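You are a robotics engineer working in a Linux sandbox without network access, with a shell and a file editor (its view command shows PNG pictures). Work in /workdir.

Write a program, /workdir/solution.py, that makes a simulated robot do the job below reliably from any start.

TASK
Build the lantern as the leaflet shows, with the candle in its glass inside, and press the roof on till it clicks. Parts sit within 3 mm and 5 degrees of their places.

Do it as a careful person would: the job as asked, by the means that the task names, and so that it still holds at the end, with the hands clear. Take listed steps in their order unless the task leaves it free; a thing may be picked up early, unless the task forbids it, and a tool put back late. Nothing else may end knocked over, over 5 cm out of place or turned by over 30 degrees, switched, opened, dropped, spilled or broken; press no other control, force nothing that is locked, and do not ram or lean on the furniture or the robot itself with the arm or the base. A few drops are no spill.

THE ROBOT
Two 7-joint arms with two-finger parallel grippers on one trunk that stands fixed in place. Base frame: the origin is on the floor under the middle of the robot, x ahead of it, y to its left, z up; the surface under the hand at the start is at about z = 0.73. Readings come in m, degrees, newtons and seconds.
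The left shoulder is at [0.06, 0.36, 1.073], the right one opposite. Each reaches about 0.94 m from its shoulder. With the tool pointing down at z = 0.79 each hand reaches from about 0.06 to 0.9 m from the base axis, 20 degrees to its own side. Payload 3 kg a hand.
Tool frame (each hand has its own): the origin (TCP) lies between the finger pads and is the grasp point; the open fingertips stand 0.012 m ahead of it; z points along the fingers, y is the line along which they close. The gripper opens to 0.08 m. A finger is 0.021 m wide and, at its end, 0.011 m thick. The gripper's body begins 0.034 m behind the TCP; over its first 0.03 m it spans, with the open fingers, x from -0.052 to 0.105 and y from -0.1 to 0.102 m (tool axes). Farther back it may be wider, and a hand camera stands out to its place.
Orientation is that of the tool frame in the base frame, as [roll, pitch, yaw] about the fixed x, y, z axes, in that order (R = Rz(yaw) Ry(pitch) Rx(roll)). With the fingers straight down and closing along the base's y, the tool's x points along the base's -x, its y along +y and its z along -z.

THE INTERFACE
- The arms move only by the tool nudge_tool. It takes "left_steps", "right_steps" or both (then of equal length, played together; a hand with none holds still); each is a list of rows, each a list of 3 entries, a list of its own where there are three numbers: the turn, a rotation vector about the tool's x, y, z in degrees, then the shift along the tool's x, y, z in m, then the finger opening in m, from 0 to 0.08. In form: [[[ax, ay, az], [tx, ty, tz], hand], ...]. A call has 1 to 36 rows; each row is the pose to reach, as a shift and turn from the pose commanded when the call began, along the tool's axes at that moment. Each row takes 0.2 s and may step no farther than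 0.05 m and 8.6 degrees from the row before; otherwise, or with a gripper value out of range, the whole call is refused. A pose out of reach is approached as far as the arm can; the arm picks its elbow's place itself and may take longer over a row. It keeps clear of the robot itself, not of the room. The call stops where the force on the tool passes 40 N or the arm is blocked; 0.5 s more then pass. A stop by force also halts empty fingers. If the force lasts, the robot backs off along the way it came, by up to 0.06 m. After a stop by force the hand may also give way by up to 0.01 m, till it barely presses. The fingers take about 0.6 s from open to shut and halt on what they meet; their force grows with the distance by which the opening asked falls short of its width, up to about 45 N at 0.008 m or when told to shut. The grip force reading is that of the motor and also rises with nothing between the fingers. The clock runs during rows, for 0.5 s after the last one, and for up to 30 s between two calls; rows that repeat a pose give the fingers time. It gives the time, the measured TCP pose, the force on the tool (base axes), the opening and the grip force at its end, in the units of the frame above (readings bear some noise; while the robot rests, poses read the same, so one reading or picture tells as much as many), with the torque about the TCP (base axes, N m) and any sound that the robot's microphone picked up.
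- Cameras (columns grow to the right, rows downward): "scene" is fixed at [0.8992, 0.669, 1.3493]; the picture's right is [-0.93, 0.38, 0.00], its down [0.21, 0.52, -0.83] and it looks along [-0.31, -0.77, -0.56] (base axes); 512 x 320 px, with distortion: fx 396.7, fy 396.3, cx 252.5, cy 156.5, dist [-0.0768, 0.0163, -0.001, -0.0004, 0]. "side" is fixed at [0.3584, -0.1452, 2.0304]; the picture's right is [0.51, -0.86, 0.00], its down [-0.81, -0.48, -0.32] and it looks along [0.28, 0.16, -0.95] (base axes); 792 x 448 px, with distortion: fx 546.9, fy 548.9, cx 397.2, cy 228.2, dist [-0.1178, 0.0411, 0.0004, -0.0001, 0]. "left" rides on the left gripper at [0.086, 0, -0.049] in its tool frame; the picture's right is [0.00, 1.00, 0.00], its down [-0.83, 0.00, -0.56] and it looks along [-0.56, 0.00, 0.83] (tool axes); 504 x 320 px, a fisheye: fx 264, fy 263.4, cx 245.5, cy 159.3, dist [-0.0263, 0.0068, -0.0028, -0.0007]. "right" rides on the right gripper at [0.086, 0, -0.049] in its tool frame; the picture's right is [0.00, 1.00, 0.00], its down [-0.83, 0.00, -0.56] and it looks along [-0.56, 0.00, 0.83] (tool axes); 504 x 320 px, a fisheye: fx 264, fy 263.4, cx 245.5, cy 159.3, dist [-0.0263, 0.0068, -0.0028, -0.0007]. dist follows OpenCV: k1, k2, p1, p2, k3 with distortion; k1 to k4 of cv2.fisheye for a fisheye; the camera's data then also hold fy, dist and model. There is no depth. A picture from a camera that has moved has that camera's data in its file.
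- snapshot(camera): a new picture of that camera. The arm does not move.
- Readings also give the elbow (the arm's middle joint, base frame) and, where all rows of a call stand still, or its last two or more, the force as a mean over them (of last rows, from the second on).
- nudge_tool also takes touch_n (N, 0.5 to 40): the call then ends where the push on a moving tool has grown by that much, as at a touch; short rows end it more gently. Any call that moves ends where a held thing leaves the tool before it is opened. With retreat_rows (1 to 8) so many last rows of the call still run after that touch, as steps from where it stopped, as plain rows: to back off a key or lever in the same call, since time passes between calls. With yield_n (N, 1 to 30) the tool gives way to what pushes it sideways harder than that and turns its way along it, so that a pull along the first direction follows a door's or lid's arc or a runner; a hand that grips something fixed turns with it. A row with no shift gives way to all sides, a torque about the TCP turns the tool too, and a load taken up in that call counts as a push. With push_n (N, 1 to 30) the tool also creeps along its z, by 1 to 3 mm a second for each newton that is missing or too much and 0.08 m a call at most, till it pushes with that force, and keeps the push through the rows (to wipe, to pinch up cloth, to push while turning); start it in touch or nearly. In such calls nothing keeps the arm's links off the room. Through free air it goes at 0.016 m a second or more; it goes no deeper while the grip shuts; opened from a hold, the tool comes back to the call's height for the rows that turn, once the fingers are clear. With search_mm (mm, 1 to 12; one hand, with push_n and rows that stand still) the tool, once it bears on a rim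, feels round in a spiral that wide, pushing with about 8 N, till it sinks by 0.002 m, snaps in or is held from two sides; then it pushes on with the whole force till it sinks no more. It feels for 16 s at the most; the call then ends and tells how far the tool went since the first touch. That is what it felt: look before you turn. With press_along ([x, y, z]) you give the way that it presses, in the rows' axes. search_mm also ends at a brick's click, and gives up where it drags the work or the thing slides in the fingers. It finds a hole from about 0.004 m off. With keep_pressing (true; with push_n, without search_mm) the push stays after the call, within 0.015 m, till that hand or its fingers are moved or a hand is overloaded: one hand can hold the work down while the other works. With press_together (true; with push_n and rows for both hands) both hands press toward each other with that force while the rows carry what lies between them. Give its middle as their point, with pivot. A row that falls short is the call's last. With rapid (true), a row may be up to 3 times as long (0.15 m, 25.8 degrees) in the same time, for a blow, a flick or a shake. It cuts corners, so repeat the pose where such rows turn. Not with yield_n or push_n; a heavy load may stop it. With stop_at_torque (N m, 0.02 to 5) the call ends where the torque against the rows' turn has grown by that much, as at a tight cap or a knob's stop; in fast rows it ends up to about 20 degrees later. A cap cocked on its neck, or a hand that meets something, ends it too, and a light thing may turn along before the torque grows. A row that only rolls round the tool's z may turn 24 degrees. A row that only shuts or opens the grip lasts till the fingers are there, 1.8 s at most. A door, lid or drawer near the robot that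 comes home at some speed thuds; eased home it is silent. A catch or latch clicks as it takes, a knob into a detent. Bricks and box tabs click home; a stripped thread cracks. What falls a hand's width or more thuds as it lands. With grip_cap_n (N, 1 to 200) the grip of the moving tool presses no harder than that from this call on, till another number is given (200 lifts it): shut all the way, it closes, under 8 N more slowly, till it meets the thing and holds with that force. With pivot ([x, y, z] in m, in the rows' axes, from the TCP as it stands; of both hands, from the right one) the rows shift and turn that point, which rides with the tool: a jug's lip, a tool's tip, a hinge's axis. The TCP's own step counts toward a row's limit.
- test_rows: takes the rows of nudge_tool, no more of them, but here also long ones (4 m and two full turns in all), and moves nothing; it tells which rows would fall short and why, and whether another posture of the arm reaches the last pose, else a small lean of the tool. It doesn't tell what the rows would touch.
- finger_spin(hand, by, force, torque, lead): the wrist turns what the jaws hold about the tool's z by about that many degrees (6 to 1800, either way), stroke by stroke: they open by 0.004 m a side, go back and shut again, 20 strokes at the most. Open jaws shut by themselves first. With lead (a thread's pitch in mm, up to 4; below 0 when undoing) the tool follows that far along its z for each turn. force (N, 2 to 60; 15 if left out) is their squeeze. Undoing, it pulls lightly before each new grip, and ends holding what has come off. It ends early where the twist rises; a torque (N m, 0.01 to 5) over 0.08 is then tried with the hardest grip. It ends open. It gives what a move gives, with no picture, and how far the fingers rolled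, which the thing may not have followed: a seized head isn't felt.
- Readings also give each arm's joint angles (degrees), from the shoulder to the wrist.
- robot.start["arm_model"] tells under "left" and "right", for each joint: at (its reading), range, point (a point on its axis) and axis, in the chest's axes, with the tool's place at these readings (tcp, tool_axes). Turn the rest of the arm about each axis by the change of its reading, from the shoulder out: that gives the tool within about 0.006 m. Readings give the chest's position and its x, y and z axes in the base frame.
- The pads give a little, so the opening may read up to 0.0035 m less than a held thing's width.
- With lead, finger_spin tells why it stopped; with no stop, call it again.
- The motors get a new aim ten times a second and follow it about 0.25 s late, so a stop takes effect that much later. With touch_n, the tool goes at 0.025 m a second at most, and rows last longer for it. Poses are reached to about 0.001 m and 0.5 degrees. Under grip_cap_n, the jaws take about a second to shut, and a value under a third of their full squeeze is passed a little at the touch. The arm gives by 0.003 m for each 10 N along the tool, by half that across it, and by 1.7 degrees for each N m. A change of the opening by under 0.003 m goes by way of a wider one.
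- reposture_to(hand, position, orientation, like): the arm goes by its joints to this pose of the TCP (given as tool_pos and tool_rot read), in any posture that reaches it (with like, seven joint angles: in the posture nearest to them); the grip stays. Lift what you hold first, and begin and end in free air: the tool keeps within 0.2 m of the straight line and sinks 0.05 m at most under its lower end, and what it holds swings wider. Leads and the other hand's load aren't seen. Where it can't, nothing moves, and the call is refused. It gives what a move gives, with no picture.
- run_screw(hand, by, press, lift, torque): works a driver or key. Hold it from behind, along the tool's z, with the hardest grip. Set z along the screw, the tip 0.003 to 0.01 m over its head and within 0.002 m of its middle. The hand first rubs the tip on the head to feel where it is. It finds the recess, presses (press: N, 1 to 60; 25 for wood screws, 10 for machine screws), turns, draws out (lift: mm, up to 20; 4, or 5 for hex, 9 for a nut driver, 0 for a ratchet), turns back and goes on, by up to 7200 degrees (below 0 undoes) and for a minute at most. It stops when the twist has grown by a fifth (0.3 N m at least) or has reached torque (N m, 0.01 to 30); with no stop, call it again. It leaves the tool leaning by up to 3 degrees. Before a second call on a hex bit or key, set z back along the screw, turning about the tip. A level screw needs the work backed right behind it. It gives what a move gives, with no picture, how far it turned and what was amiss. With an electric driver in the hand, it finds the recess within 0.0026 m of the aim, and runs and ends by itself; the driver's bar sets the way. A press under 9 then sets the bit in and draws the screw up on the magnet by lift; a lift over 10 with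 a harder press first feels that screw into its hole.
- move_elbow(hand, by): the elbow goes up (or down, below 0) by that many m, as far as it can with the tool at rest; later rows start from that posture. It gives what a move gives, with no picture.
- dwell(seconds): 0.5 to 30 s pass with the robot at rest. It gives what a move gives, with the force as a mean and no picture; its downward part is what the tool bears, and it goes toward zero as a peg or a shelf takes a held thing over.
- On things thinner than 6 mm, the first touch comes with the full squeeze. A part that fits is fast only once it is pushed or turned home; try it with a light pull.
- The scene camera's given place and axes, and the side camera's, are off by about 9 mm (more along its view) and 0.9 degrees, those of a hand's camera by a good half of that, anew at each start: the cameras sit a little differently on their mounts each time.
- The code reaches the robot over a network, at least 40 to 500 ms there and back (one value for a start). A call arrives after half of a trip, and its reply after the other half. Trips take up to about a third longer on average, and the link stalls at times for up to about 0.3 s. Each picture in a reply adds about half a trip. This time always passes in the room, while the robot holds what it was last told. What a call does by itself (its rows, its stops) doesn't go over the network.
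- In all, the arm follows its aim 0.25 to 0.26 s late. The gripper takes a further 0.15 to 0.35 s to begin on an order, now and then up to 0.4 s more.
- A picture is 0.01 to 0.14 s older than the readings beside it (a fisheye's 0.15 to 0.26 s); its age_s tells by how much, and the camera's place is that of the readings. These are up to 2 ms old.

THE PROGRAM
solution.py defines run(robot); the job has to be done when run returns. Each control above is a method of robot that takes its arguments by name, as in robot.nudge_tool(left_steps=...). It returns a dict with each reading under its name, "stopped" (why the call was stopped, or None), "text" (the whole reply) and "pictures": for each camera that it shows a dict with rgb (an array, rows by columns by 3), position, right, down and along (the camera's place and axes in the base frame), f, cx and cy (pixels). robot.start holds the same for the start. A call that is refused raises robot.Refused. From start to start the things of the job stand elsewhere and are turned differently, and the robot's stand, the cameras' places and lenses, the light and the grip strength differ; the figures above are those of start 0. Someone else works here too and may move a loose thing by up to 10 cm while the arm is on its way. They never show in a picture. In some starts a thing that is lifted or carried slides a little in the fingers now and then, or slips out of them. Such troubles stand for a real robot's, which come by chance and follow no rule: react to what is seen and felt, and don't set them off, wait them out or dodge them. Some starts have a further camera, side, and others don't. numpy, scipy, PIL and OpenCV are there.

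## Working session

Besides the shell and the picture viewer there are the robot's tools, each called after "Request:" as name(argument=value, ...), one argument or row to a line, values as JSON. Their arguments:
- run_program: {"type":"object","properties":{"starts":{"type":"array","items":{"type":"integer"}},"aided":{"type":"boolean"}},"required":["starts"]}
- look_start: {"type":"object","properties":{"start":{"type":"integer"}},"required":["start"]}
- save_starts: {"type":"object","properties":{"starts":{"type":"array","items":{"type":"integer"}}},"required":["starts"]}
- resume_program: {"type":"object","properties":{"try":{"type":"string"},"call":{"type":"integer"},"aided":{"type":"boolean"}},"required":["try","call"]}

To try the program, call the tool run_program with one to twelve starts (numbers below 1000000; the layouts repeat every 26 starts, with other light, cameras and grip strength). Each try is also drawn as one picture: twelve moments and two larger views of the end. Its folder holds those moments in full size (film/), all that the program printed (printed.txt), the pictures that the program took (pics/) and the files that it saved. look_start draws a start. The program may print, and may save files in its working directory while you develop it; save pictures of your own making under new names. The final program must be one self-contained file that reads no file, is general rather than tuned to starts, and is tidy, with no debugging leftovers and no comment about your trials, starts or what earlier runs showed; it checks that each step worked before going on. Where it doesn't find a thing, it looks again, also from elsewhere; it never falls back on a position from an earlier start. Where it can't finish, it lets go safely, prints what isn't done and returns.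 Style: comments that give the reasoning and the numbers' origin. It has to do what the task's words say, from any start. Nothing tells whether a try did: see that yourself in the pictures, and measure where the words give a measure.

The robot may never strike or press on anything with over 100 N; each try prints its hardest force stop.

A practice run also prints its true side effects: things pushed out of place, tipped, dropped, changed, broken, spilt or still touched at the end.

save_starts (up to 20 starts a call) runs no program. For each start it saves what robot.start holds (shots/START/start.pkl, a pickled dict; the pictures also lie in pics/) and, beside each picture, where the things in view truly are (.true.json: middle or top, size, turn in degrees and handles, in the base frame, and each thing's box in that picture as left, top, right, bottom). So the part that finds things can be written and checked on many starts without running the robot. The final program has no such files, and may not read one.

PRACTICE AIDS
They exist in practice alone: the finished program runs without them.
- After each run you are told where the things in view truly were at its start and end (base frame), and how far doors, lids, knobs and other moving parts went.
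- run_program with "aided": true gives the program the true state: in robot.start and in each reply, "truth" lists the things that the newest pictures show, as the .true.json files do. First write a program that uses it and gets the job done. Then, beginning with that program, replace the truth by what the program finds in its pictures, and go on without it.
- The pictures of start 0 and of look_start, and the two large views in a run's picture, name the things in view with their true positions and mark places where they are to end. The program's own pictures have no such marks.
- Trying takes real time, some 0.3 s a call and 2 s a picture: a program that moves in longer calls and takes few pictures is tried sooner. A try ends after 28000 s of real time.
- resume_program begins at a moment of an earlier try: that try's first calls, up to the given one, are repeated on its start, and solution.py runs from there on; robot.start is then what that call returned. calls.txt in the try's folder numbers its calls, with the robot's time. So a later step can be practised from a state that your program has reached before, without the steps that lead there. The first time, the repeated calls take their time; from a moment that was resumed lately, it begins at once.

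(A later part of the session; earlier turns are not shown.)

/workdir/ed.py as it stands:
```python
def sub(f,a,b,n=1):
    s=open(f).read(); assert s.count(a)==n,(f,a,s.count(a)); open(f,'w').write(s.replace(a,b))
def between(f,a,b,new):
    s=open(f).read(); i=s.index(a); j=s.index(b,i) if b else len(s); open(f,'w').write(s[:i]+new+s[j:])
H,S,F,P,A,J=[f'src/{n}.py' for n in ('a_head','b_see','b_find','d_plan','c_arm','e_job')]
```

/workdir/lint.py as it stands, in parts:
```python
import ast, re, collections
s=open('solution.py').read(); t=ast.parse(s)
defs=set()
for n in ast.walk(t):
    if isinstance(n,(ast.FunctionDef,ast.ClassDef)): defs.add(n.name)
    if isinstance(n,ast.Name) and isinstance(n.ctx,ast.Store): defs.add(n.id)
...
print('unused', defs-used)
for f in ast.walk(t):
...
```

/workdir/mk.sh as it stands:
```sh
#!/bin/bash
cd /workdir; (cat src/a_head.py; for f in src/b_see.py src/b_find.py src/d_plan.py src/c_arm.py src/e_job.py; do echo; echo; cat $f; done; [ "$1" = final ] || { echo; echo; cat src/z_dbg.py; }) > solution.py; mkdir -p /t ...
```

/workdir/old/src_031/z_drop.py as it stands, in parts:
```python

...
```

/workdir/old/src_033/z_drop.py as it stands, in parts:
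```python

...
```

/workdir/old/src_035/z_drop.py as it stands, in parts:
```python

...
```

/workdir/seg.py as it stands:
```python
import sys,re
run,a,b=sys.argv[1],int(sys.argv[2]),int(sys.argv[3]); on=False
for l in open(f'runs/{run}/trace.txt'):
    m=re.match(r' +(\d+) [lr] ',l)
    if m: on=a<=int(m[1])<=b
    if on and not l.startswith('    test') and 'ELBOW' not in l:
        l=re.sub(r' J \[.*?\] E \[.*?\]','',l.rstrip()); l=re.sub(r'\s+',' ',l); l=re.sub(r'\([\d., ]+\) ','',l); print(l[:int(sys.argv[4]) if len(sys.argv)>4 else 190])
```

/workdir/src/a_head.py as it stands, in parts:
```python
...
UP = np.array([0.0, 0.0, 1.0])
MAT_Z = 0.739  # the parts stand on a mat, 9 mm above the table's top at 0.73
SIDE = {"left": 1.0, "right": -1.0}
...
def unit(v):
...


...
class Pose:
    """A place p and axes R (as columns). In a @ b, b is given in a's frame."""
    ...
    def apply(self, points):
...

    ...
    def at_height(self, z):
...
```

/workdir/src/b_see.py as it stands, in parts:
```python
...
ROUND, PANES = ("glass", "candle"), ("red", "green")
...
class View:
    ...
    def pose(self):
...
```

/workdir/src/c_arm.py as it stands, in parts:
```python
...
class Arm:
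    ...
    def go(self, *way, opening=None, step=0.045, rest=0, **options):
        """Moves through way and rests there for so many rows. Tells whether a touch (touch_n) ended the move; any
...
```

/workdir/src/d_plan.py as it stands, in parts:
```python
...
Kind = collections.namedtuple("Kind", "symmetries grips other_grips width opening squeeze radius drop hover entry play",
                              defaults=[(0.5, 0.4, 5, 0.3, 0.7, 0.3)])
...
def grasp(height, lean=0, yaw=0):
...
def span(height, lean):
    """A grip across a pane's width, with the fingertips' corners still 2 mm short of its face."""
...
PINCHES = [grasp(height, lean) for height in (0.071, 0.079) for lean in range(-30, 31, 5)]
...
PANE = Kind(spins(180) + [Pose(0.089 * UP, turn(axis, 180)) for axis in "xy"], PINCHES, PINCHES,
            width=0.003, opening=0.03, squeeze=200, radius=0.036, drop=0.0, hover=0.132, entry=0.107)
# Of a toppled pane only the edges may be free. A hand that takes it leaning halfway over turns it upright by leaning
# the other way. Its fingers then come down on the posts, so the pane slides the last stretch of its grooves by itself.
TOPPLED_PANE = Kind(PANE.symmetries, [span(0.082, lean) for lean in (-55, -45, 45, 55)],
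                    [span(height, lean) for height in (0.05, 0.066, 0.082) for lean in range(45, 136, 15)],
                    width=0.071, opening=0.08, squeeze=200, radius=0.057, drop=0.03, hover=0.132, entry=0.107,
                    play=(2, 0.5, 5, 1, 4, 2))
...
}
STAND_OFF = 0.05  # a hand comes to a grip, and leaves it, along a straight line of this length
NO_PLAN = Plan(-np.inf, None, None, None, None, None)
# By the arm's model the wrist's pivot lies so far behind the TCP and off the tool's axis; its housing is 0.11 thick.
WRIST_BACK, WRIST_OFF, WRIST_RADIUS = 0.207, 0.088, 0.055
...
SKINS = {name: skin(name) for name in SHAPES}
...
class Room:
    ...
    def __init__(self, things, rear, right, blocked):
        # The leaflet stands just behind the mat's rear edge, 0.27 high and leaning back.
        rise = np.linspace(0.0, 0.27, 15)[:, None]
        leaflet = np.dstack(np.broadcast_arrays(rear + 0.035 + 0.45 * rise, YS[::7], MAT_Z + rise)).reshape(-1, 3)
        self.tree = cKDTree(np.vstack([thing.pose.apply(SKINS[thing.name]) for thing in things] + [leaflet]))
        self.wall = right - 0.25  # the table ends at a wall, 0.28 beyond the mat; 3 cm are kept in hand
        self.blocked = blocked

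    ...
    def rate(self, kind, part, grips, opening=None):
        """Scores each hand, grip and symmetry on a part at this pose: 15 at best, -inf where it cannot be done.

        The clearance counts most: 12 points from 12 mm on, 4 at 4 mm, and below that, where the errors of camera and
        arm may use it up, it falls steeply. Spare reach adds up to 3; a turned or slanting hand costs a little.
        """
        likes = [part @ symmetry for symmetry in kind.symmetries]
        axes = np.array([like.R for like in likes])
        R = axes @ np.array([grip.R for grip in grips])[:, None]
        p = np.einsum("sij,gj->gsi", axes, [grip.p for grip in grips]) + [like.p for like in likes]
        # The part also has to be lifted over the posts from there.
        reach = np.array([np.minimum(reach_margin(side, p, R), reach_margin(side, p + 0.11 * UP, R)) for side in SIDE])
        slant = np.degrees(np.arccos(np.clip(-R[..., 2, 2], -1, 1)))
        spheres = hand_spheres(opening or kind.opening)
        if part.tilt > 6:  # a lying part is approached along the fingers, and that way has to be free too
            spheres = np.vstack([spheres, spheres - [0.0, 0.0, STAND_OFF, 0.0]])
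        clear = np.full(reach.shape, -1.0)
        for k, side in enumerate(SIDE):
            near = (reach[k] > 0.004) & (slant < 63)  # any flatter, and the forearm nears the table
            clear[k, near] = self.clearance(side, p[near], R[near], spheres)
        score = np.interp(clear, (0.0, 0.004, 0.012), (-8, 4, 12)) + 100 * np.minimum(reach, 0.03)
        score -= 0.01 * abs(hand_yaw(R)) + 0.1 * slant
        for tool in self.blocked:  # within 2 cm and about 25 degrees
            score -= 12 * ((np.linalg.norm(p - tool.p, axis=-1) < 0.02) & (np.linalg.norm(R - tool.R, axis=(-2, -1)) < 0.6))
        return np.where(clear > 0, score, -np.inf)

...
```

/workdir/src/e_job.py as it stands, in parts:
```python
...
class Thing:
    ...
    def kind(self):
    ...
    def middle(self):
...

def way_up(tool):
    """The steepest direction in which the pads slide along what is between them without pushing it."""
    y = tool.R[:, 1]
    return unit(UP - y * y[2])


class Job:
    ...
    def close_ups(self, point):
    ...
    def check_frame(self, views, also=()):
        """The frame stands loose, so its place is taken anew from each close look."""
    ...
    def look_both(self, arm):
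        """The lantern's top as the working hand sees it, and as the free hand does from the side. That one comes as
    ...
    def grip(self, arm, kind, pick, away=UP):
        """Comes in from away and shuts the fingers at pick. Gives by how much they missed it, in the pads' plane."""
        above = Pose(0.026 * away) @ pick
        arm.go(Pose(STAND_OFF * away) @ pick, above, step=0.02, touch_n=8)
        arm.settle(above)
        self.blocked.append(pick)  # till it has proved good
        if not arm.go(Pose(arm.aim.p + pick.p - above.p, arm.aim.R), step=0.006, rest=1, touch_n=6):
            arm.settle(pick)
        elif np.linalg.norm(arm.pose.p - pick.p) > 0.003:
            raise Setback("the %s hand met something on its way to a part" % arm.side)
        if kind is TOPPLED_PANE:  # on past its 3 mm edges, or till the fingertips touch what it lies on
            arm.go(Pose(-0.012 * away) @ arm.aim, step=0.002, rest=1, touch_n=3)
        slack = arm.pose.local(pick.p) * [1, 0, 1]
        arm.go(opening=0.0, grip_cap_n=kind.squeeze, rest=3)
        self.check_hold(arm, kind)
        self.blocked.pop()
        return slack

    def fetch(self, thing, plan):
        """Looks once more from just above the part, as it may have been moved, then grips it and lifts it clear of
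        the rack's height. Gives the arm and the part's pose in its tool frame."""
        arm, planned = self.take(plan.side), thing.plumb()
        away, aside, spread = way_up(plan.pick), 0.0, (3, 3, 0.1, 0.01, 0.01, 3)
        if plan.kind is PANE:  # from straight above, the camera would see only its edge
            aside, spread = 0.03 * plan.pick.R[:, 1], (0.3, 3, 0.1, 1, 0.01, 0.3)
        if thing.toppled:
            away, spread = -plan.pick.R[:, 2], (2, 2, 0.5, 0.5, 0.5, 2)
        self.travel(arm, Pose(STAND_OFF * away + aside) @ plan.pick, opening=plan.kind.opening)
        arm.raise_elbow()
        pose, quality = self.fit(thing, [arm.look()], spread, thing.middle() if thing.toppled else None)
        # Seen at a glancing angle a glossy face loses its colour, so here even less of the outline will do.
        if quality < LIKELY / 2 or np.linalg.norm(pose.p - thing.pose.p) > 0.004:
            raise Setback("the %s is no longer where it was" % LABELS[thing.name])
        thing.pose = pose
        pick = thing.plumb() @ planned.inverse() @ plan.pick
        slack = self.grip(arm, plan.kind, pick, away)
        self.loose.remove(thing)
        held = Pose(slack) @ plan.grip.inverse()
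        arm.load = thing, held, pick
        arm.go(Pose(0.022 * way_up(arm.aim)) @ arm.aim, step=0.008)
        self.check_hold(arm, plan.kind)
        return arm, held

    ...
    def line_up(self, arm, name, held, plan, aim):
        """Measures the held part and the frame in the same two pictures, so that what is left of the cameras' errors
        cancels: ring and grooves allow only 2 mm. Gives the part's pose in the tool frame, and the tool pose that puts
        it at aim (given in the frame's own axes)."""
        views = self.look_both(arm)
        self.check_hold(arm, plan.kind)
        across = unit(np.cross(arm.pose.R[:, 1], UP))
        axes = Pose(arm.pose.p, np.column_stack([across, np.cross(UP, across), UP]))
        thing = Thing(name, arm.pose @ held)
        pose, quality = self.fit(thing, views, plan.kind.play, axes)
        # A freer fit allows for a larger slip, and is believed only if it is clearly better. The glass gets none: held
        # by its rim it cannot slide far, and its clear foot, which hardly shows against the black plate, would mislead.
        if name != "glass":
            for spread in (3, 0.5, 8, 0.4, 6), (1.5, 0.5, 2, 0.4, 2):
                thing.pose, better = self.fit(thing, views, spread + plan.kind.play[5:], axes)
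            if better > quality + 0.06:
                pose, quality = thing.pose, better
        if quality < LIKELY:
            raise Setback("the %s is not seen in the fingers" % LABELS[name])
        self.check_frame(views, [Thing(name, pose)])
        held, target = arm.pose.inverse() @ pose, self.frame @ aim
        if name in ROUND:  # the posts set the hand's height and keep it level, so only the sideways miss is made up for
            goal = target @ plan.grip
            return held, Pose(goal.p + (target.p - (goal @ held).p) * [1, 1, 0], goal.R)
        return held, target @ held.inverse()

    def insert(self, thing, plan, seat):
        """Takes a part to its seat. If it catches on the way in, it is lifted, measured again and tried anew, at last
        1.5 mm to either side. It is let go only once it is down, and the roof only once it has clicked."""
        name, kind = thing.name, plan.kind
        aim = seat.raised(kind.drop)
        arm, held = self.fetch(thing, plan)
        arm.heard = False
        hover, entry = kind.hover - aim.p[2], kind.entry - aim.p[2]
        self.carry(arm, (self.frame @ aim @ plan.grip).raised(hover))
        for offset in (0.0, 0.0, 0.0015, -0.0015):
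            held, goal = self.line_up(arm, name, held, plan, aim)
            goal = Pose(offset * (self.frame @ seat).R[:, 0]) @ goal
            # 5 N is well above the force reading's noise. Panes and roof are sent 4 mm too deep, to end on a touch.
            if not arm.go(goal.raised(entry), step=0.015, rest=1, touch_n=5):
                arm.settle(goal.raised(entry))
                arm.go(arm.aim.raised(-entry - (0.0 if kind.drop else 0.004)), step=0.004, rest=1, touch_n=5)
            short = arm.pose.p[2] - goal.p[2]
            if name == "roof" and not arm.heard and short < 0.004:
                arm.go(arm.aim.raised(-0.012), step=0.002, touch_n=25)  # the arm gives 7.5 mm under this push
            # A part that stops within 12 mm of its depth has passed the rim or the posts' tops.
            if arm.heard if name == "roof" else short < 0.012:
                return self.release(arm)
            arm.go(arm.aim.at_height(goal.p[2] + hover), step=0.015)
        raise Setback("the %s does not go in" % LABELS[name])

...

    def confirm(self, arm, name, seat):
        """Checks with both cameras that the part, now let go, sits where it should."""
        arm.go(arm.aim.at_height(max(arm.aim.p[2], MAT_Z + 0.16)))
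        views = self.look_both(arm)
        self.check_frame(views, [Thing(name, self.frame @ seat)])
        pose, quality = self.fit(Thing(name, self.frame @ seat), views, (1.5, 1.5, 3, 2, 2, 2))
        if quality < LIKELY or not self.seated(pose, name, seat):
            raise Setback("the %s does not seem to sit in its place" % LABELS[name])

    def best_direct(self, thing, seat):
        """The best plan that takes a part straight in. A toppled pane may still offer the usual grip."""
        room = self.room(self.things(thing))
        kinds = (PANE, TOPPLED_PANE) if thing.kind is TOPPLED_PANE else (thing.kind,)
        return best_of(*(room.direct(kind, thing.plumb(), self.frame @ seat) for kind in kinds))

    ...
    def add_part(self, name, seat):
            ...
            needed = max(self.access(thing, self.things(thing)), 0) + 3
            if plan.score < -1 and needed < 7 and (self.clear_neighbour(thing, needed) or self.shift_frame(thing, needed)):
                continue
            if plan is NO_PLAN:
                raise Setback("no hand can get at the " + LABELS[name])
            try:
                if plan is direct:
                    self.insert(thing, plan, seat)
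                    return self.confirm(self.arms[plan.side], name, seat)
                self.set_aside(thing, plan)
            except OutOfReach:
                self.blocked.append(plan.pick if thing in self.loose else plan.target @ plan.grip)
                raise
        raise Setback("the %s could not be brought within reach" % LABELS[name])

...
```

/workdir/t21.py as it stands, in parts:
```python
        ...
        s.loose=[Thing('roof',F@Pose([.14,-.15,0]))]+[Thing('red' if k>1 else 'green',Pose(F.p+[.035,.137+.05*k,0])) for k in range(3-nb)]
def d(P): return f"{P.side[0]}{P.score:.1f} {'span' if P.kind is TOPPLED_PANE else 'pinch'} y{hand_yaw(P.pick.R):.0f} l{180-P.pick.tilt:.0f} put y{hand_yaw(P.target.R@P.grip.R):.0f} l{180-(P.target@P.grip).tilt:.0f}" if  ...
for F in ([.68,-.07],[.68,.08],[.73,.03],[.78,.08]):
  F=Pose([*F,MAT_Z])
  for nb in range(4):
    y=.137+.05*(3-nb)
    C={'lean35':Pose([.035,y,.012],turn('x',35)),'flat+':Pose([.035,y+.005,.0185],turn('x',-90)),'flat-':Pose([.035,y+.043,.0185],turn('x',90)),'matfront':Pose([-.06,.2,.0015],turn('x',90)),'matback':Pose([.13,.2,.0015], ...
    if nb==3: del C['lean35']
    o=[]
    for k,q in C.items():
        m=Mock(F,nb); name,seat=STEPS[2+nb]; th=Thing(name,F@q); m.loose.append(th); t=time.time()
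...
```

```bash
cd /workdir; python seg.py 037_start60 470 495 230; python seg.py 037_start60 975 1001 230
```

```text
 470 l 888.7 [ 500.1 212. 1125.5] F [1.0, -0.2, -0.3] w 0.0802 0.0
 shot 77 left
 472 l 891.2 [472.6 330.9 941.2] F [0.5, -0.3, 0.4] w 0.0802 0.0
 474 l 893.5 [460.8 370.9 880.1] F [0.2, 0.1, -0.5] w 0.0802 0.1
 475 r 894.8 [604.9 -47.9 953.7] F [-0.1, 0.1, -0.8] w 0.0695 21.3
 shot 78 right
 fit red 2 [619.5,-47.9,875.1]y90.1t0.1 -> [620.3,-47.7,873.9]y90.3t1.1 q0.89 err [0.5 0.2 0.4] 0.2s
 fit red 2 [619.5,-47.9,875.1]y90.1t0.1 -> [620.4,-47.7,873.9]y90.3t1.1 q0.88 err [0.5 0.3 0.3] 0.2s
 fit red 2 [620.4,-47.7,873.9]y90.3t1.1 -> [620.4,-47.7,873.8]y90.3t1.1 q0.88 err [0.5 0.3 0.3] 0.1s
 fit frame 2 [661.6,-47.3,739.1]y0.7t0.0 -> [661.6,-47.6,739.0]y0.6t0.0 q0.88 err [-0.4 -0.6 0. ] 0.7s
 477 r 898.3 [610.1 -48.1 926.5] F [-0.7, -0.4, -0.2] w 0.0695 20.9 pane[624,-48,891]y90t1
 478 r 899.4 [609.2 -48.2 926.6] F [0.5, -0.3, -0.3] w 0.0695 20.9 pane[623,-48,891]y90t1
 479 r 900.5 [608.7 -48.1 926.1] F [-1.5, 0.5, -0.4] w 0.0695 21.3 pane[623,-48,891]y90t0
 480 r 904.8 [608.6 -47.7 860.4] F [-0.3, -0.1, -1.1] w 0.0695 20.9 pane[623,-47,825]y90t0
== release 904.8
 481 r 907.0 [608.5 -47.7 860.4] F [-0.4, -0.1, 0.7] w 0.0799 0.1 pane[623,-47,795]y91t0
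 482 r 908.5 [608.8 -48. 910.2] F [-0.2, 0.8, 0.6] w 0.0799 0.0
 483 r 909.4 [608.8 -48. 910. ] F [-0.2, -0.6, 0.1] w 0.0799 0.0
 485 l 911.7 [ 490.9 251.6 1064.4] F [0.7, 0.3, -0.3] w 0.0802 0.0
 487 l 914.0 [ 500.5 212.3 1125.1] F [-0.1, -0.1, 0.9] w 0.0802 0.2
 488 l 915.4 [ 500.5 212.4 1125.1] F [-0.6, 0.1, 0.0] w 0.0802 0.2
 shot 79 left
 490 l 917.8 [470.1 329.8 940.8] F [-0.3, 0.2, 0.3] w 0.0802 0.1
 492 l 920.1 [461.7 370. 880.2] F [0.8, -0.5, -0.7] w 0.0802 0.0
 493 r 921.4 [608.8 -48. 910. ] F [0.5, 0.2, -0.7] w 0.0799 0.1
 shot 80 right
 fit frame 2 [661.6,-47.6,739.0]y0.6t0.0 -> [661.4,-47.5,739.0]y0.5t0.0 q0.76 err [-0.6 -0.5 0. ] 0.6s
 fit red 2 [622.5,-47.8,750.5]y90.5t0.0 -> [624.3,-47.9,749.1]y90.4t4.4 q0.62 err [ 4.7 -0.7 -1.6] 0.1s
SETBACK the red pane does not seem to sit in its place
== let_go 921.4
== survey 921.4 3
 495 r 924.9 [ 493.2 -296.8 921.1] F [0.7, 0.7, 0.1] w 0.0799 0.0
 975 r 1909.9 [ 539.5 -157.2 1042.2] F [0.7, 0.6, 0.0] w 0.0801 0.1
 shot 160 right
 977 r 1912.5 [ 470.2 -340.3 902.8] F [0.2, -0.1, -0.1] w 0.0801 0.1
 979 r 1914.6 [ 459.4 -370.2 880. ] F [-0.6, -0.8, 0.0] w 0.0801 0.1
 980 l 1915.9 [679.3 29.9 946.6] F [1.0, -0.5, -0.5] w 0.0696 20.9
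 shot 161 left
 fit green 2 [678.9,18.9,870.6]y-0.2t0.2 -> [678.5,18.9,870.7]y-0.2t0.5 q0.77 err [-1.1 -2. -0.8] 0.1s
 fit green 2 [678.9,18.9,870.6]y-0.2t0.2 -> [678.8,18.9,870.7]y-0.2t0.3 q0.76 err [-1. -2. -0.8] 0.1s
 fit green 2 [678.8,18.9,870.7]y-0.2t0.3 -> [678.8,20.2,870.7]y-0.1t0.8 q0.55 err [-1. -1.4 -0.8] 0.1s
 fit frame 2 [679.0,-20.2,739.0]y-0.4t0.0 -> [678.9,-20.2,739.0]y-0.3t0.0 q0.94 err [-0.1 -0.2 0. ] 0.5s
 982 l 1919.0 [679.8 29.3 921.2] F [0.1, -0.9, -0.7] w 0.0696 20.9 pane[680,21,890]y180t177
 983 l 1920.1 [680.7 29.6 922.3] F [0.4, -0.3, -1.0] w 0.0696 21.0 pane[681,21,891]y180t177
 984 l 1921.5 [681. 29.2 915.9] F [0.9, -0.7, 0.2] w 0.0696 21.0 ["stopped in row 4 (left hand): the force on the tool changed by as much as was asked; the commanded pose now lies on the row's line, as far along as the tool got"] 
 985 l 1922.8 [681. 30.4 946.6] F [1.1, 0.4, -1.2] w 0.0696 20.8 pane[682,22,916]y180t177
== line_up 1922.8 green left s12.6 pick y-92 l15 put y90 [679.3,18.6,780.5]y-0.4t0.0
 987 r 1925.1 [ 529. -187.1 1018.8] F [0.1, 0.8, 0.4] w 0.0801 0.2 pane[682,21,916]y180t177
 989 r 1927.2 [ 540.8 -156.4 1040.7] F [-0.2, -0.2, 0.7] w 0.0801 0.0
 990 r 1928.6 [ 540.9 -156. 1040.4] F [-0.9, -0.1, -0.4] w 0.0801 0.1
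 shot 162 right
 992 r 1931.2 [ 469.7 -339.3 902.4] F [0.4, 0.2, -0.2] w 0.0801 0.0
 994 r 1933.3 [ 458.2 -369.6 878.9] F [0.1, -1.1, 1.0] w 0.0801 0.1
 995 l 1934.7 [680.9 30. 946.7] F [0.4, 0.0, 0.0] w 0.0696 20.7
 shot 163 left
 fit green 2 [680.6,19.1,870.7]y-0.2t0.1 -> [681.1,20.9,870.7]y-0.1t1.2 q0.60 err [-1.1 -1. -0.8] 0.1s
 fit green 2 [680.6,19.1,870.7]y-0.2t0.1 -> [680.6,19.1,870.7]y-0.2t0.1 q0.74 err [-1.3 -1.9 -0.8] 0.1s
 fit green 2 [680.6,19.1,870.7]y-0.2t0.1 -> [680.6,19.1,870.7]y-0.2t0.1 q0.75 err [-1.3 -1.9 -0.8] 0.1s
 fit frame 2 [678.9,-20.2,739.0]y-0.3t0.0 -> [678.9,-20.3,739.0]y-0.4t0.0 q0.94 err [-0.1 -0.3 0. ] 0.4s
 997 l 1937.7 [677.1 28.6 922.1] F [-0.3, 0.6, -0.6] w 0.0696 20.9 pane[678,20,891]y180t177
 998 l 1938.8 [678.3 29.7 922. ] F [-0.5, -0.2, -0.4] w 0.0696 20.7 pane[679,21,891]y179t177
 999 l 1940.1 [678.2 29.6 917.2] F [-0.1, -0.3, 0.0] w 0.0696 21.9 ["stopped in row 3 (left hand): the force on the tool changed by as much as was asked; the commanded pose now lies on the row's line, as far along as the tool got"
 1000 l 1941.2 [677.9 30.4 946.9] F [0.3, -0.1, -0.3] w 0.0696 21.0 pane[679,22,916]y179t177
SETBACK the green pane does not go in
== let_go 1941.2
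 1001 l 1943.6 [685.9 50.3 948.3] F [-0.8, 0.0, -0.7] w 0.0696 21.2 pane[687,50,916]y136t161
```

```bash
cd /workdir; python seg.py 037_start66 400 415 330; python seg.py 037_start57 140 160 260
```

```text
 400 r 810.5 [ 656.5 -236.9 874. ] F [0.5, 0.5, 0.9] w 0.0796 0.2
 402 r 812.8 [ 652.5 -232.4 806.8] F [-0.8, 0.2, 0.5] w 0.0796 0.0
 404 r 814.9 [ 652.3 -232.6 806.3] F [0.0, 0.4, 0.1] w 0.0796 0.1
 shot 74 right
 fit red 1 [616.9,-242.4,740.6]y105.1t90.2 -> [617.5,-242.5,740.0]y105.1t89.9 q0.96 err [0.4 0.2 0.1] 0.1s
== grip 814.9
 406 r 816.9 [ 658.9 -230.4 783.3] F [-0.3, 0.3, 0.2] w 0.0796 0.2
 407 r 817.9 [ 659.8 -230.9 782.8] F [-0.6, 0.1, 0.0] w 0.0796 0.1
 408 r 818.9 [ 659.2 -231.2 783.4] F [0.2, -0.1, -0.2] w 0.0796 0.1
 409 r 820.8 [ 665.4 -229.9 757.9] F [0.0, 0.2, 0.3] w 0.0796 0.0
 410 r 821.8 [ 665.7 -229.3 757.7] F [0.3, -0.5, 0.5] w 0.0796 0.0
 411 r 823.1 [ 666.8 -228.3 753.7] F [0.5, 0.0, -0.4] w 0.0796 0.0 ['stopped in row 4 (right hand): the force on the tool passed its limit at 40 N (the readings are from after the stop); the commanded pose is now the measured one']
 412 r 824.9 [ 666.9 -228.2 753.8] F [0.7, 0.7, 0.2] w 0.0692 43.3 pane[660,-230,741]y-75t90
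 413 r 826.1 [ 666.5 -228.4 774.9] F [0.1, -1.1, 0.6] w 0.0707 0.0 pane[660,-230,749]y-75t91
 414 r 827.3 [ 666.7 -228.5 805.6] F [-0.7, 0.2, 0.6] w 0.0 33.7 ['stopped in row 3 (right hand): the held thing left the tool; the commanded pose is now the measured one'] pane[660,-230,740]y-75t90
SETBACK the part has slipped from the right hand
== let_go 827.3
== release 827.3
 415 r 829.3 [ 666.7 -228.5 803.7] F [0.1, -0.2, -0.3] w 0.0117 0.1
 141 l 280.8 [716.8 203.6 884.7] F [-0.4, 0.1, -0.2] w 0.08 0.0
 143 l 282.9 [716.8 203.6 884.7] F [0.1, 0.3, 0.2] w 0.08 0.0
 145 l 285.2 [716.8 203.6 884.7] F [-0.2, -0.3, -1.1] w 0.08 0.1
 shot 29 left
 fit red 1 [717.1,181.6,757.4]y-0.2t15.6 -> [717.0,180.7,757.7]y-0.2t15.6 q0.95 err [-0. -1.3 0.5] 0.1s
== grip 285.2
 147 l 287.5 [717. 189.7 864. ] F [-0.4, -0.3, 0.0] w 0.08 0.0
 148 l 289.5 [717. 176.8 841.7] F [0.4, -0.2, 0.0] w 0.08 0.0
 149 l 290.6 [717.4 178. 841.7] F [-0.6, -0.5, -0.3] w 0.08 0.0
 150 l 291.7 [717.3 177.4 842.6] F [0.7, -0.1, -0.3] w 0.08 0.1
 151 l 294.0 [716.5 171.3 831.4] F [0.2, -0.1, -1.0] w 0.08 0.0
 152 l 295.9 [716.5 171.3 831.7] F [0.3, 0.5, 0.2] w 0.0699 23.0 pane[716,162,784]y0t4
 153 l 297.2 [717.4 171.6 854. ] F [0.1, -0.1, -1.8] w 0.0699 22.7 pane[717,162,806]y0t4 pane[718,170,822]y0t16
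 154 l 300.3 [707.6 75.6 951.2] F [-0.1, 0.0, -1.6] w 0.0699 22.8 pane[719,63,905]y45t4 pane[712,71,920]y45t8
 156 l 303.2 [699. -19.1 954.1] F [-0.2, -0.4, -1.3] w 0.07 23.2 pane[721,-20,910]y90t12 pane[709,-19,924]y90t0
 158 l 306.7 [698.7 -18.9 953.7] F [-0.2, -0.2, -1.2] w 0.0699 22.3
== line_up 306.7 red left s8.9 pick y-90 l29 put y-0 [719.0,-20.0,780.5]y89.9t0.0
 160 r 309.0 [ 503.1 -303.3 1064.2] F [-0.2, -0.5, 0.4] w 0.0799 0.1
```

```bash
cd /workdir; cp -r src old/src_037; cat > /tmp/e1.py <<'EOF'
from ed import *
# sweep check and a higher span
sub(P,'''STAND_OFF = 0.05  # a hand comes to a grip, and leaves it, along a straight line of this length
''','''STAND_OFF = 0.05  # a hand comes to a grip, and leaves it, along a straight line of this length
FEEL = 0.012  # the fingers go so much farther at a toppled pane, to get past its 3 mm edges
''')
sub(P,"[span(0.082, lean) for lean in (-55, -45, 45, 55)],","[span(height, lean) for height in (0.082, 0.09) for lean in (-55, -45, 45, 55)],")
sub(P,"TOPPLED_PANE = Kind(PANE.symmetries, [span(height, lean) for height in (0.082, 0.09) for lean in (-55, -45, 45, 55)],",
      "TOPPLED_PANE = Kind(PANE.symmetries, [span(height, lean) for height in (0.082, 0.09) for lean in (-55, -45, 45, 55)],")
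sub(P,'''        self.wall = right - 0.25''','''        self.panes = [thing.pose.apply(SKINS[thing.name]) for thing in things if thing.name in PANES]
        self.wall = right - 0.25''')
sub(P,'''        if part.tilt > 6:  # a lying part is approached along the fingers, and that way has to be free too
            spheres = np.vstack([spheres, spheres - [0.0, 0.0, STAND_OFF, 0.0]])
        clear = np.full(reach.shape, -1.0)
        for k, side in enumerate(SIDE):
            near = (reach[k] > 0.004) & (slant < 63)  # any flatter, and the forearm nears the table
''','''        usable = slant < 63  # any flatter, and the forearm nears the table
        if part.tilt > 6:  # a lying part is approached along the fingers, and that way has to be free too
            spheres = np.vstack([spheres, spheres - [0.0, 0.0, STAND_OFF, 0.0]])
            for pane in self.panes if kind is TOPPLED_PANE else ():  # no second one may come within 2 mm of the pads
                usable &= ~(abs((pane - p[..., None, :]) @ R) < (0.0125, 0.04, 0.014 + FEEL)).all(-1).any(-1)
        clear = np.full(reach.shape, -1.0)
        for k, side in enumerate(SIDE):
            near = usable & (reach[k] > 0.004)
''')
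sub(J,'''        if kind is TOPPLED_PANE:  # on past its 3 mm edges, or till the fingertips touch what it lies on
            arm.go(Pose(-0.012 * away) @ arm.aim, step=0.002, rest=1, touch_n=3)''','''        if kind is TOPPLED_PANE:  # slowly, since the fingertips may touch what it lies on
            arm.go(Pose(-FEEL * away) @ arm.aim, step=0.0012, rest=1, touch_n=3)''')
sub(J,'''def way_up(tool):''','''def level_line(tool):
    """The level direction in the pads' plane, along which a held part's place is least certain."""
    return unit(np.cross(tool.R[:, 1], UP))


def way_up(tool):''')
sub(J,'''        across = unit(np.cross(arm.pose.R[:, 1], UP))
        axes = Pose(arm.pose.p, np.column_stack([across, np.cross(UP, across), UP]))''','''        level = level_line(arm.pose)
        axes = Pose(arm.pose.p, np.column_stack([level, np.cross(UP, level), UP]))''')
sub(J,'''        1.5 mm to either side. It is let go''','''        up to 3 mm to either side. It is let go''')
sub(J,'''for offset in (0.0, 0.0, 0.0015, -0.0015):''','''for offset in (0.0, 0.0, 0.0015, -0.0015, 0.003, -0.003):''')
sub(J,'''goal = Pose(offset * (self.frame @ seat).R[:, 0]) @ goal''','''goal = Pose(offset * level_line(goal)) @ goal''')
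sub(J,'''    def confirm(self, arm, name, seat):
        """Checks with both cameras that the part, now let go, sits where it should."""
        arm.go(arm.aim.at_height(max(arm.aim.p[2], MAT_Z + 0.16)))
        views = self.look_both(arm)
        self.check_frame(views, [Thing(name, self.frame @ seat)])
''','''    def confirm(self, plan, name, seat):
        """Checks with both cameras that the part, now let go, sits where it should. After a grip across a pane both
        would see only its face, which does not tell whether it leans; so that one is looked at from all round."""
        arm, part = self.arms[plan.side], Thing(name, self.frame @ seat)
        arm.go(arm.aim.at_height(max(arm.aim.p[2], MAT_Z + 0.16)))
        views = self.close_ups(part.middle().p) if plan.kind is TOPPLED_PANE else self.look_both(arm)
        self.check_frame(views, [part])
''')
sub(J,"return self.confirm(self.arms[plan.side], name, seat)","return self.confirm(plan, name, seat)")
EOF
PYTHONPATH=. python /tmp/e1.py; ./mk.sh final; python lint.py; cat off.py | head -40
```

```text
1431 solution.py
unused {'__init__', '_', '__matmul__'}
candidates {'score'}
[] 'nd its roof has clicked on.")\n'
import os; os.environ['OMP_NUM_THREADS']='1'; os.environ['OPENBLAS_NUM_THREADS']='1'
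exec(open('src/a_head.py').read()+open('src/b_see.py').read()+open('src/b_find.py').read()+open('src/d_plan.py').read())
import pickle,glob,sys,time
from sheet import sheet
np.set_printoptions(suppress=True,linewidth=200,precision=2)
class Eye:
    def __init__(s): s.mount=MOUNT; s.cast=None
def load(d):
    log=pickle.load(open(d+'/log.pkl','rb')); E={s:Eye() for s in SIDE}; V=[]
    for l in log:
        p,R,w=l['tools'][l['side']]; o=l['tools'][{'left':'right','right':'left'}[l['side']]]; v=View(E[l['side']],l['pic'],Pose(p,R),hand_outline(Pose(p,R),w)[:-1]+(hand_outline(Pose(*o[:2]),o[2]) if abs(o[0][1])<.2 else [])); v.tag=l['tag']; v.truth=l.get('truth'); v.side=l['side']; v.tools=l['tools']; V.append(v)
    return E,V
def tp(t): return Pose([t['centre'][0],t['centre'][1],t['centre'][2]-t['size'][2]/2],turn('z',t['yaw']))
def truth(v,n): return [tp(t) for t in v.truth if t['name'].endswith(n)]
def bodies(*L): return [(c,p.apply(b)) for n,p in L for c,b in SHAPES[n]]
def draw(v,L,others=[],sc=3,box=None,fingers=False):
    im=cv2.resize(v.lens['rgb'][:,:,::-1],None,fx=sc,fy=sc,interpolation=cv2.INTER_CUBIC)
    U=[]
    for n,p in L:
        for c,P,N in contour(n,p,v,others):
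            u,w,_=v.pixels(P-v.pose.p); U+=list(zip(u,w))
            for a,b in zip(u,w): cv2.circle(im,(int(((a+.5)*sc-.5)*16),int(((b+.5)*sc-.5)*16)),16,(255,255,0),-1,shift=4)
    if fingers:
        for f in v.hands:
            u,w,_=v.pixels(outline(f,v.pose.p)[0]-v.pose.p); cv2.polylines(im,[(np.c_[u,w]*sc).astype(np.int32)],True,(255,0,255),1)
    if box:
        c=np.mean(U,0) if U else (250,160); x=int(np.clip(c[0]-box/2,0,504-box))*sc; y=int(np.clip(c[1]-box/2,0,320-box))*sc; im=im[y:y+box*sc,x:x+box*sc].copy()
    return im
def calib(E,V,F):
    return fit('frame',F,[v for v in V if v.tag=='calib'],[],(8,8,.1,.01,.01,5),eyes=list(E.values()))
def mstr(e):
    d=MOUNT.inverse()@e.mount; return f"{d.p*1e3} {Rotation.from_matrix(d.R).as_rotvec(degrees=True)}"
def calib(E,V,F):
    return fit('frame',F,[v for v in V if v.tag in('calib','survey')],[],(8,8,.1,.01,.01,5),eyes=list(E.values()))
def loadc(d):
    E,V=load(d); m,G=pickle.load(open(d+'/cal.pkl','rb'))
    for s in E: E[s].mount=Pose(**m[s])
    return E,V,Pose(**G)
def tag(V,t): return [v for v in V if v.tag==t]
def nearest(L,p): return min(L,key=lambda q:np.linalg.norm(q.p-p))
```

```bash
cd /workdir; sed -e "s/C={'lean35'/C={'lean16':Pose([.035,y-.05+.0205+.001,.018],turn('x',15.6)),'lean25':Pose([.035,y-.05+.034,.018],turn('x',25)),'lean35'/" -e "s/if nb==3: del C\['lean35'\]/if nb==3: continue/" -e "s/for k,q in C.items():/for k,q in list(C.items())[:5]:/" -e "s/l{180-P.pick.tilt:.0f} put/l{180-P.pick.tilt:.0f} h{P.grip.p[2]*1e3:.0f} put/" -e 's/for nb in range(4)/for nb in (0,2)/' t21.py > t23.py; timeout 550 python t23.py
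```

```text
[ 0.68 -0.07] 0 
   lean16: l11.4 pinch y-0 l16 h79 put y-90 l0 c4 0s
   lean25: NONE 2s
   lean35: l9.4 span y-90 l10 h82 put y-0 l45 c12 0s
   flat+: l9.3 span y90 l45 h82 put y-0 l45 c12 0s
   flat-: l10.6 span y-90 l35 h82 put y180 l55 c11 0s
[ 0.68 -0.07] 2 
   lean16: r-0.9 pinch y-0 l33 h79 put y-0 l30 c1 2s
   lean25: NONE 2s
   lean35: l9.4 span y-90 l10 h82 put y-90 l45 c10 0s
   flat+: l4.2 span y90 l35 h82 put y-90 l55 c10 2s
   flat-: l3.7 span y90 l35 h82 put y-90 l55 c10 2s
[0.68 0.08] 0 
   lean16: l11.4 pinch y-0 l16 h79 put y-90 l0 c4 0s
   lean25: NONE DETOUR l4.9 span y-90 l20 h50 put y150 l45 [ 0.03 -0.26] 2s
   lean35: l9.4 span y-90 l10 h82 put y-0 l45 c12 0s
   flat+: l10.6 span y90 l35 h82 put y-0 l55 c11 0s
   flat-: l10.6 span y90 l35 h82 put y-0 l55 c11 0s
[0.68 0.08] 2 
   lean16: l-0.9 pinch y-0 l33 h79 put y-0 l30 DETOUR l5.5 span y-90 l29 h39 put y130 l45 [-0.04 -0.2 ] c1 2s
   lean25: NONE DETOUR l5.4 span y-90 l20 h39 put y130 l45 [-0.04 -0.2 ] 2s
   lean35: l9.4 span y-90 l10 h82 put y-90 l45 c10 0s
   flat+: l5.5 span y90 l35 h82 put y-90 l55 c10 2s
   flat-: l5.0 span y90 l35 h82 put y-90 l55 c10 2s
[0.73 0.03] 0 
   lean16: l11.4 pinch y-0 l16 h79 put y-90 l0 c4 0s
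   lean25: NONE DETOUR l5.0 span y-90 l20 h39 put y130 l45 [-0.04 -0.2 ] 2s
   lean35: l9.4 span y-90 l10 h82 put y-0 l45 c12 0s
   flat+: l10.6 span y90 l35 h82 put y-0 l55 c11 0s
   flat-: l10.4 span y90 l35 h82 put y-0 l55 c11 0s
[0.73 0.03] 2 
   lean16: l-0.9 pinch y-0 l33 h79 put y-0 l30 DETOUR l5.5 span y-90 l29 h39 put y130 l45 [-0.04 -0.2 ] c1 2s
   lean25: NONE DETOUR l5.4 span y-90 l20 h39 put y130 l45 [-0.04 -0.2 ] 2s
   lean35: l9.4 span y-90 l10 h82 put y-90 l45 c10 0s
   flat+: l5.0 span y90 l35 h82 put y-90 l55 c10 2s
   flat-: l4.6 span y90 l35 h82 put y-90 l55 c10 2s
[0.78 0.08] 0 
   lean16: l6.3 pinch y-0 l18 h79 put y-90 l10 c3 2s
   lean25: NONE DETOUR l4.1 span y90 l35 h39 put y-70 l30 [-0.02 -0.22] 1s
   lean35: l9.4 span y-90 l10 h82 put y-0 l45 c12 0s
   flat+: l8.9 span y90 l35 h82 put y-0 l55 c11 0s
   flat-: l10.1 span y90 l35 h82 put y-0 l55 c11 0s
[0.78 0.08] 2 
   lean16: l-0.9 pinch y-0 l33 h79 put y-0 l30 DETOUR l4.3 span y-90 l29 h50 put y-170 l45 [ 0.04 -0.18] c1 2s
   lean25: NONE DETOUR l4.3 span y-90 l20 h66 put y-170 l45 [ 0.02 -0.12] 2s
   lean35: l9.4 span y-90 l10 h82 put y-90 l45 c10 0s
   flat+: l5.4 span y90 l35 h82 put y-90 l55 c10 2s
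   flat-: l5.0 span y90 l35 h82 put y-90 l55 c10 2s
```

```bash
cd /workdir; cat > /tmp/e2.py <<'EOF'
from ed import *
sub(P,'''            for pane in self.panes if kind is TOPPLED_PANE else ():  # no second one may come within 2 mm of the pads
                usable &= ~(abs((pane - p[..., None, :]) @ R) < (0.0125, 0.04, 0.014 + FEEL)).all(-1).any(-1)
''','''            jaws = 0.0125, kind.opening / 2, 0.014 + FEEL * (kind is TOPPLED_PANE)  # what the pads sweep, and 2 mm more
            for pane in self.panes:  # it may lean on a pane, which must not be caught along with it
                usable &= ~(abs((pane - p[..., None, :]) @ R) < jaws).all(-1).any(-1)
''')
sub(P,'''# Of a toppled pane only the edges may be free.''','''# A pane that leans on another may stand out above it by less than a finger's pad, so pinches 14 and 8 mm deep are added.
LEANING_PANE = PANE._replace(grips=PINCHES + [grasp(height, lean) for height in (0.087, 0.093) for lean in (-15, 0, 15)])
# Of a toppled pane only the edges may be free.''')
sub(P,"[span(height, lean) for height in (0.082, 0.09) for lean in (-55, -45, 45, 55)],","[span(0.082, lean) for lean in (-55, -45, 45, 55)],")
sub(J,"kinds = (PANE, TOPPLED_PANE) if","kinds = (LEANING_PANE, TOPPLED_PANE) if")
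sub(J,'''A toppled pane may still offer the usual grip.''','''A toppled pane may still offer its faces to the pads.''')
sub(J,"        if plan.kind is PANE:  # from straight above","        if plan.kind in (PANE, LEANING_PANE):  # from straight above")
EOF
PYTHONPATH=. python /tmp/e2.py; ./mk.sh final; python lint.py; sed -i "s/'lean25':/'lean20':Pose([.035,y-.05+.0275,.018],turn('x',20)),'lean30':Pose([.035,y-.05+.0425,.018],turn('x',30)),'lean25':/; s/\[:5\]/[:6]/" t23.py; timeout 550 python t23.py
```

```text
1434 solution.py
unused {'_', '__matmul__', '__init__'}
candidates {'score'}
[] 'nd its roof has clicked on.")\n'
[ 0.68 -0.07] 0 
   lean16: l13.4 pinch y-0 l16 h93 put y-90 l0 c15 0s
   lean20: l13.0 pinch y-0 l20 h93 put y-90 l0 c15 0s
   lean30: NONE 2s
   lean25: NONE 2s
   lean35: l9.4 span y-90 l10 h82 put y-0 l45 c12 0s
   flat+: l9.3 span y90 l45 h82 put y-0 l45 c12 0s
[ 0.68 -0.07] 2 
   lean16: r12.8 pinch y-0 l16 h93 put y-0 l0 c15 0s
   lean20: r-1.9 pinch y-0 l25 h93 put y-0 l15 c14 2s
   lean30: NONE 2s
   lean25: NONE 2s
   lean35: l9.4 span y-90 l10 h82 put y-90 l45 c10 0s
   flat+: l4.2 span y90 l35 h82 put y-90 l55 c10 2s
[0.68 0.08] 0 
   lean16: l13.4 pinch y-0 l16 h93 put y-90 l0 c15 0s
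   lean20: l13.0 pinch y-0 l20 h93 put y-90 l0 c15 0s
   lean30: NONE DETOUR l5.0 span y90 l30 h50 put y-50 l30 [-0.02 -0.16] 2s
   lean25: NONE DETOUR l4.9 span y-90 l20 h50 put y150 l45 [ 0.03 -0.26] 2s
   lean35: l9.4 span y-90 l10 h82 put y-0 l45 c12 0s
   flat+: l10.6 span y90 l35 h82 put y-0 l55 c11 0s
[0.68 0.08] 2 
   lean16: l12.8 pinch y-0 l16 h93 put y-0 l0 c15 0s
   lean20: l-1.9 pinch y-0 l25 h93 put y-0 l15 DETOUR l5.5 span y-90 l25 h39 put y130 l45 [-0.04 -0.2 ] c14 2s
   lean30: NONE DETOUR l5.4 span y-90 l15 h39 put y130 l45 [-0.04 -0.2 ] 2s
   lean25: NONE DETOUR l5.4 span y-90 l20 h39 put y130 l45 [-0.04 -0.2 ] 2s
   lean35: l9.4 span y-90 l10 h82 put y-90 l45 c10 0s
   flat+: l5.5 span y90 l35 h82 put y-90 l55 c10 1s
[0.73 0.03] 0 
   lean16: l13.4 pinch y-0 l16 h93 put y-90 l0 c15 0s
   lean20: l13.0 pinch y-0 l20 h93 put y-90 l0 c15 0s
   lean30: NONE DETOUR l4.9 span y-90 l15 h39 put y130 l45 [-0.04 -0.2 ] 1s
   lean25: NONE DETOUR l5.0 span y-90 l20 h39 put y130 l45 [-0.04 -0.2 ] 2s
   lean35: l9.4 span y-90 l10 h82 put y-0 l45 c12 0s
   flat+: l10.6 span y90 l35 h82 put y-0 l55 c11 0s
[0.73 0.03] 2 
   lean16: l12.8 pinch y-0 l16 h93 put y-0 l0 c15 0s
   lean20: l-1.9 pinch y-0 l25 h93 put y-0 l15 DETOUR l5.5 span y-90 l25 h39 put y130 l45 [-0.04 -0.2 ] c14 2s
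   lean30: NONE DETOUR l5.4 span y-90 l15 h39 put y130 l45 [-0.04 -0.2 ] 1s
   lean25: NONE DETOUR l5.4 span y-90 l20 h39 put y130 l45 [-0.04 -0.2 ] 1s
   lean35: l9.4 span y-90 l10 h82 put y-90 l45 c10 0s
   flat+: l5.0 span y90 l35 h82 put y-90 l55 c10 1s
[0.78 0.08] 0 
   lean16: l12.8 pinch y-0 l22 h93 put y-90 l15 c14 0s
   lean20: l6.5 pinch y-0 l25 h93 put y-90 l15 c14 1s
   lean30: NONE DETOUR l4.5 span y90 l30 h39 put y-70 l30 [-0.02 -0.22] 1s
   lean25: NONE DETOUR l4.1 span y90 l35 h39 put y-70 l30 [-0.02 -0.22] 1s
   lean35: l9.4 span y-90 l10 h82 put y-0 l45 c12 0s
   flat+: l8.9 span y90 l35 h82 put y-0 l55 c11 0s
[0.78 0.08] 2 
   lean16: l12.6 pinch y-0 l22 h93 put y-0 l15 c14 0s
   lean20: l-1.9 pinch y-0 l25 h93 put y-0 l15 DETOUR l4.4 span y-90 l40 h50 put y-170 l30 [ 0.01 -0.17] c14 1s
   lean30: NONE DETOUR l4.3 span y90 l30 h39 put y-70 l30 [-0.02 -0.22] 1s
   lean25: NONE DETOUR l4.3 span y-90 l20 h66 put y-170 l45 [ 0.02 -0.12] 1s
   lean35: l9.4 span y-90 l10 h82 put y-90 l45 c10 0s
   flat+: l5.4 span y90 l35 h82 put y-90 l55 c10 2s
```

```bash
cd /workdir; ./mk.sh; cat src/z_drop.py >> solution.py; cat >> solution.py <<'EOF'
_SEED, _RANGE, _NAMES, _UPTO = 2, (2, 8), PANES, 4
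STEPS = STEPS[2:6] + STEPS[:2] + STEPS[6:]
EOF
```

```text
1500 solution.py
```

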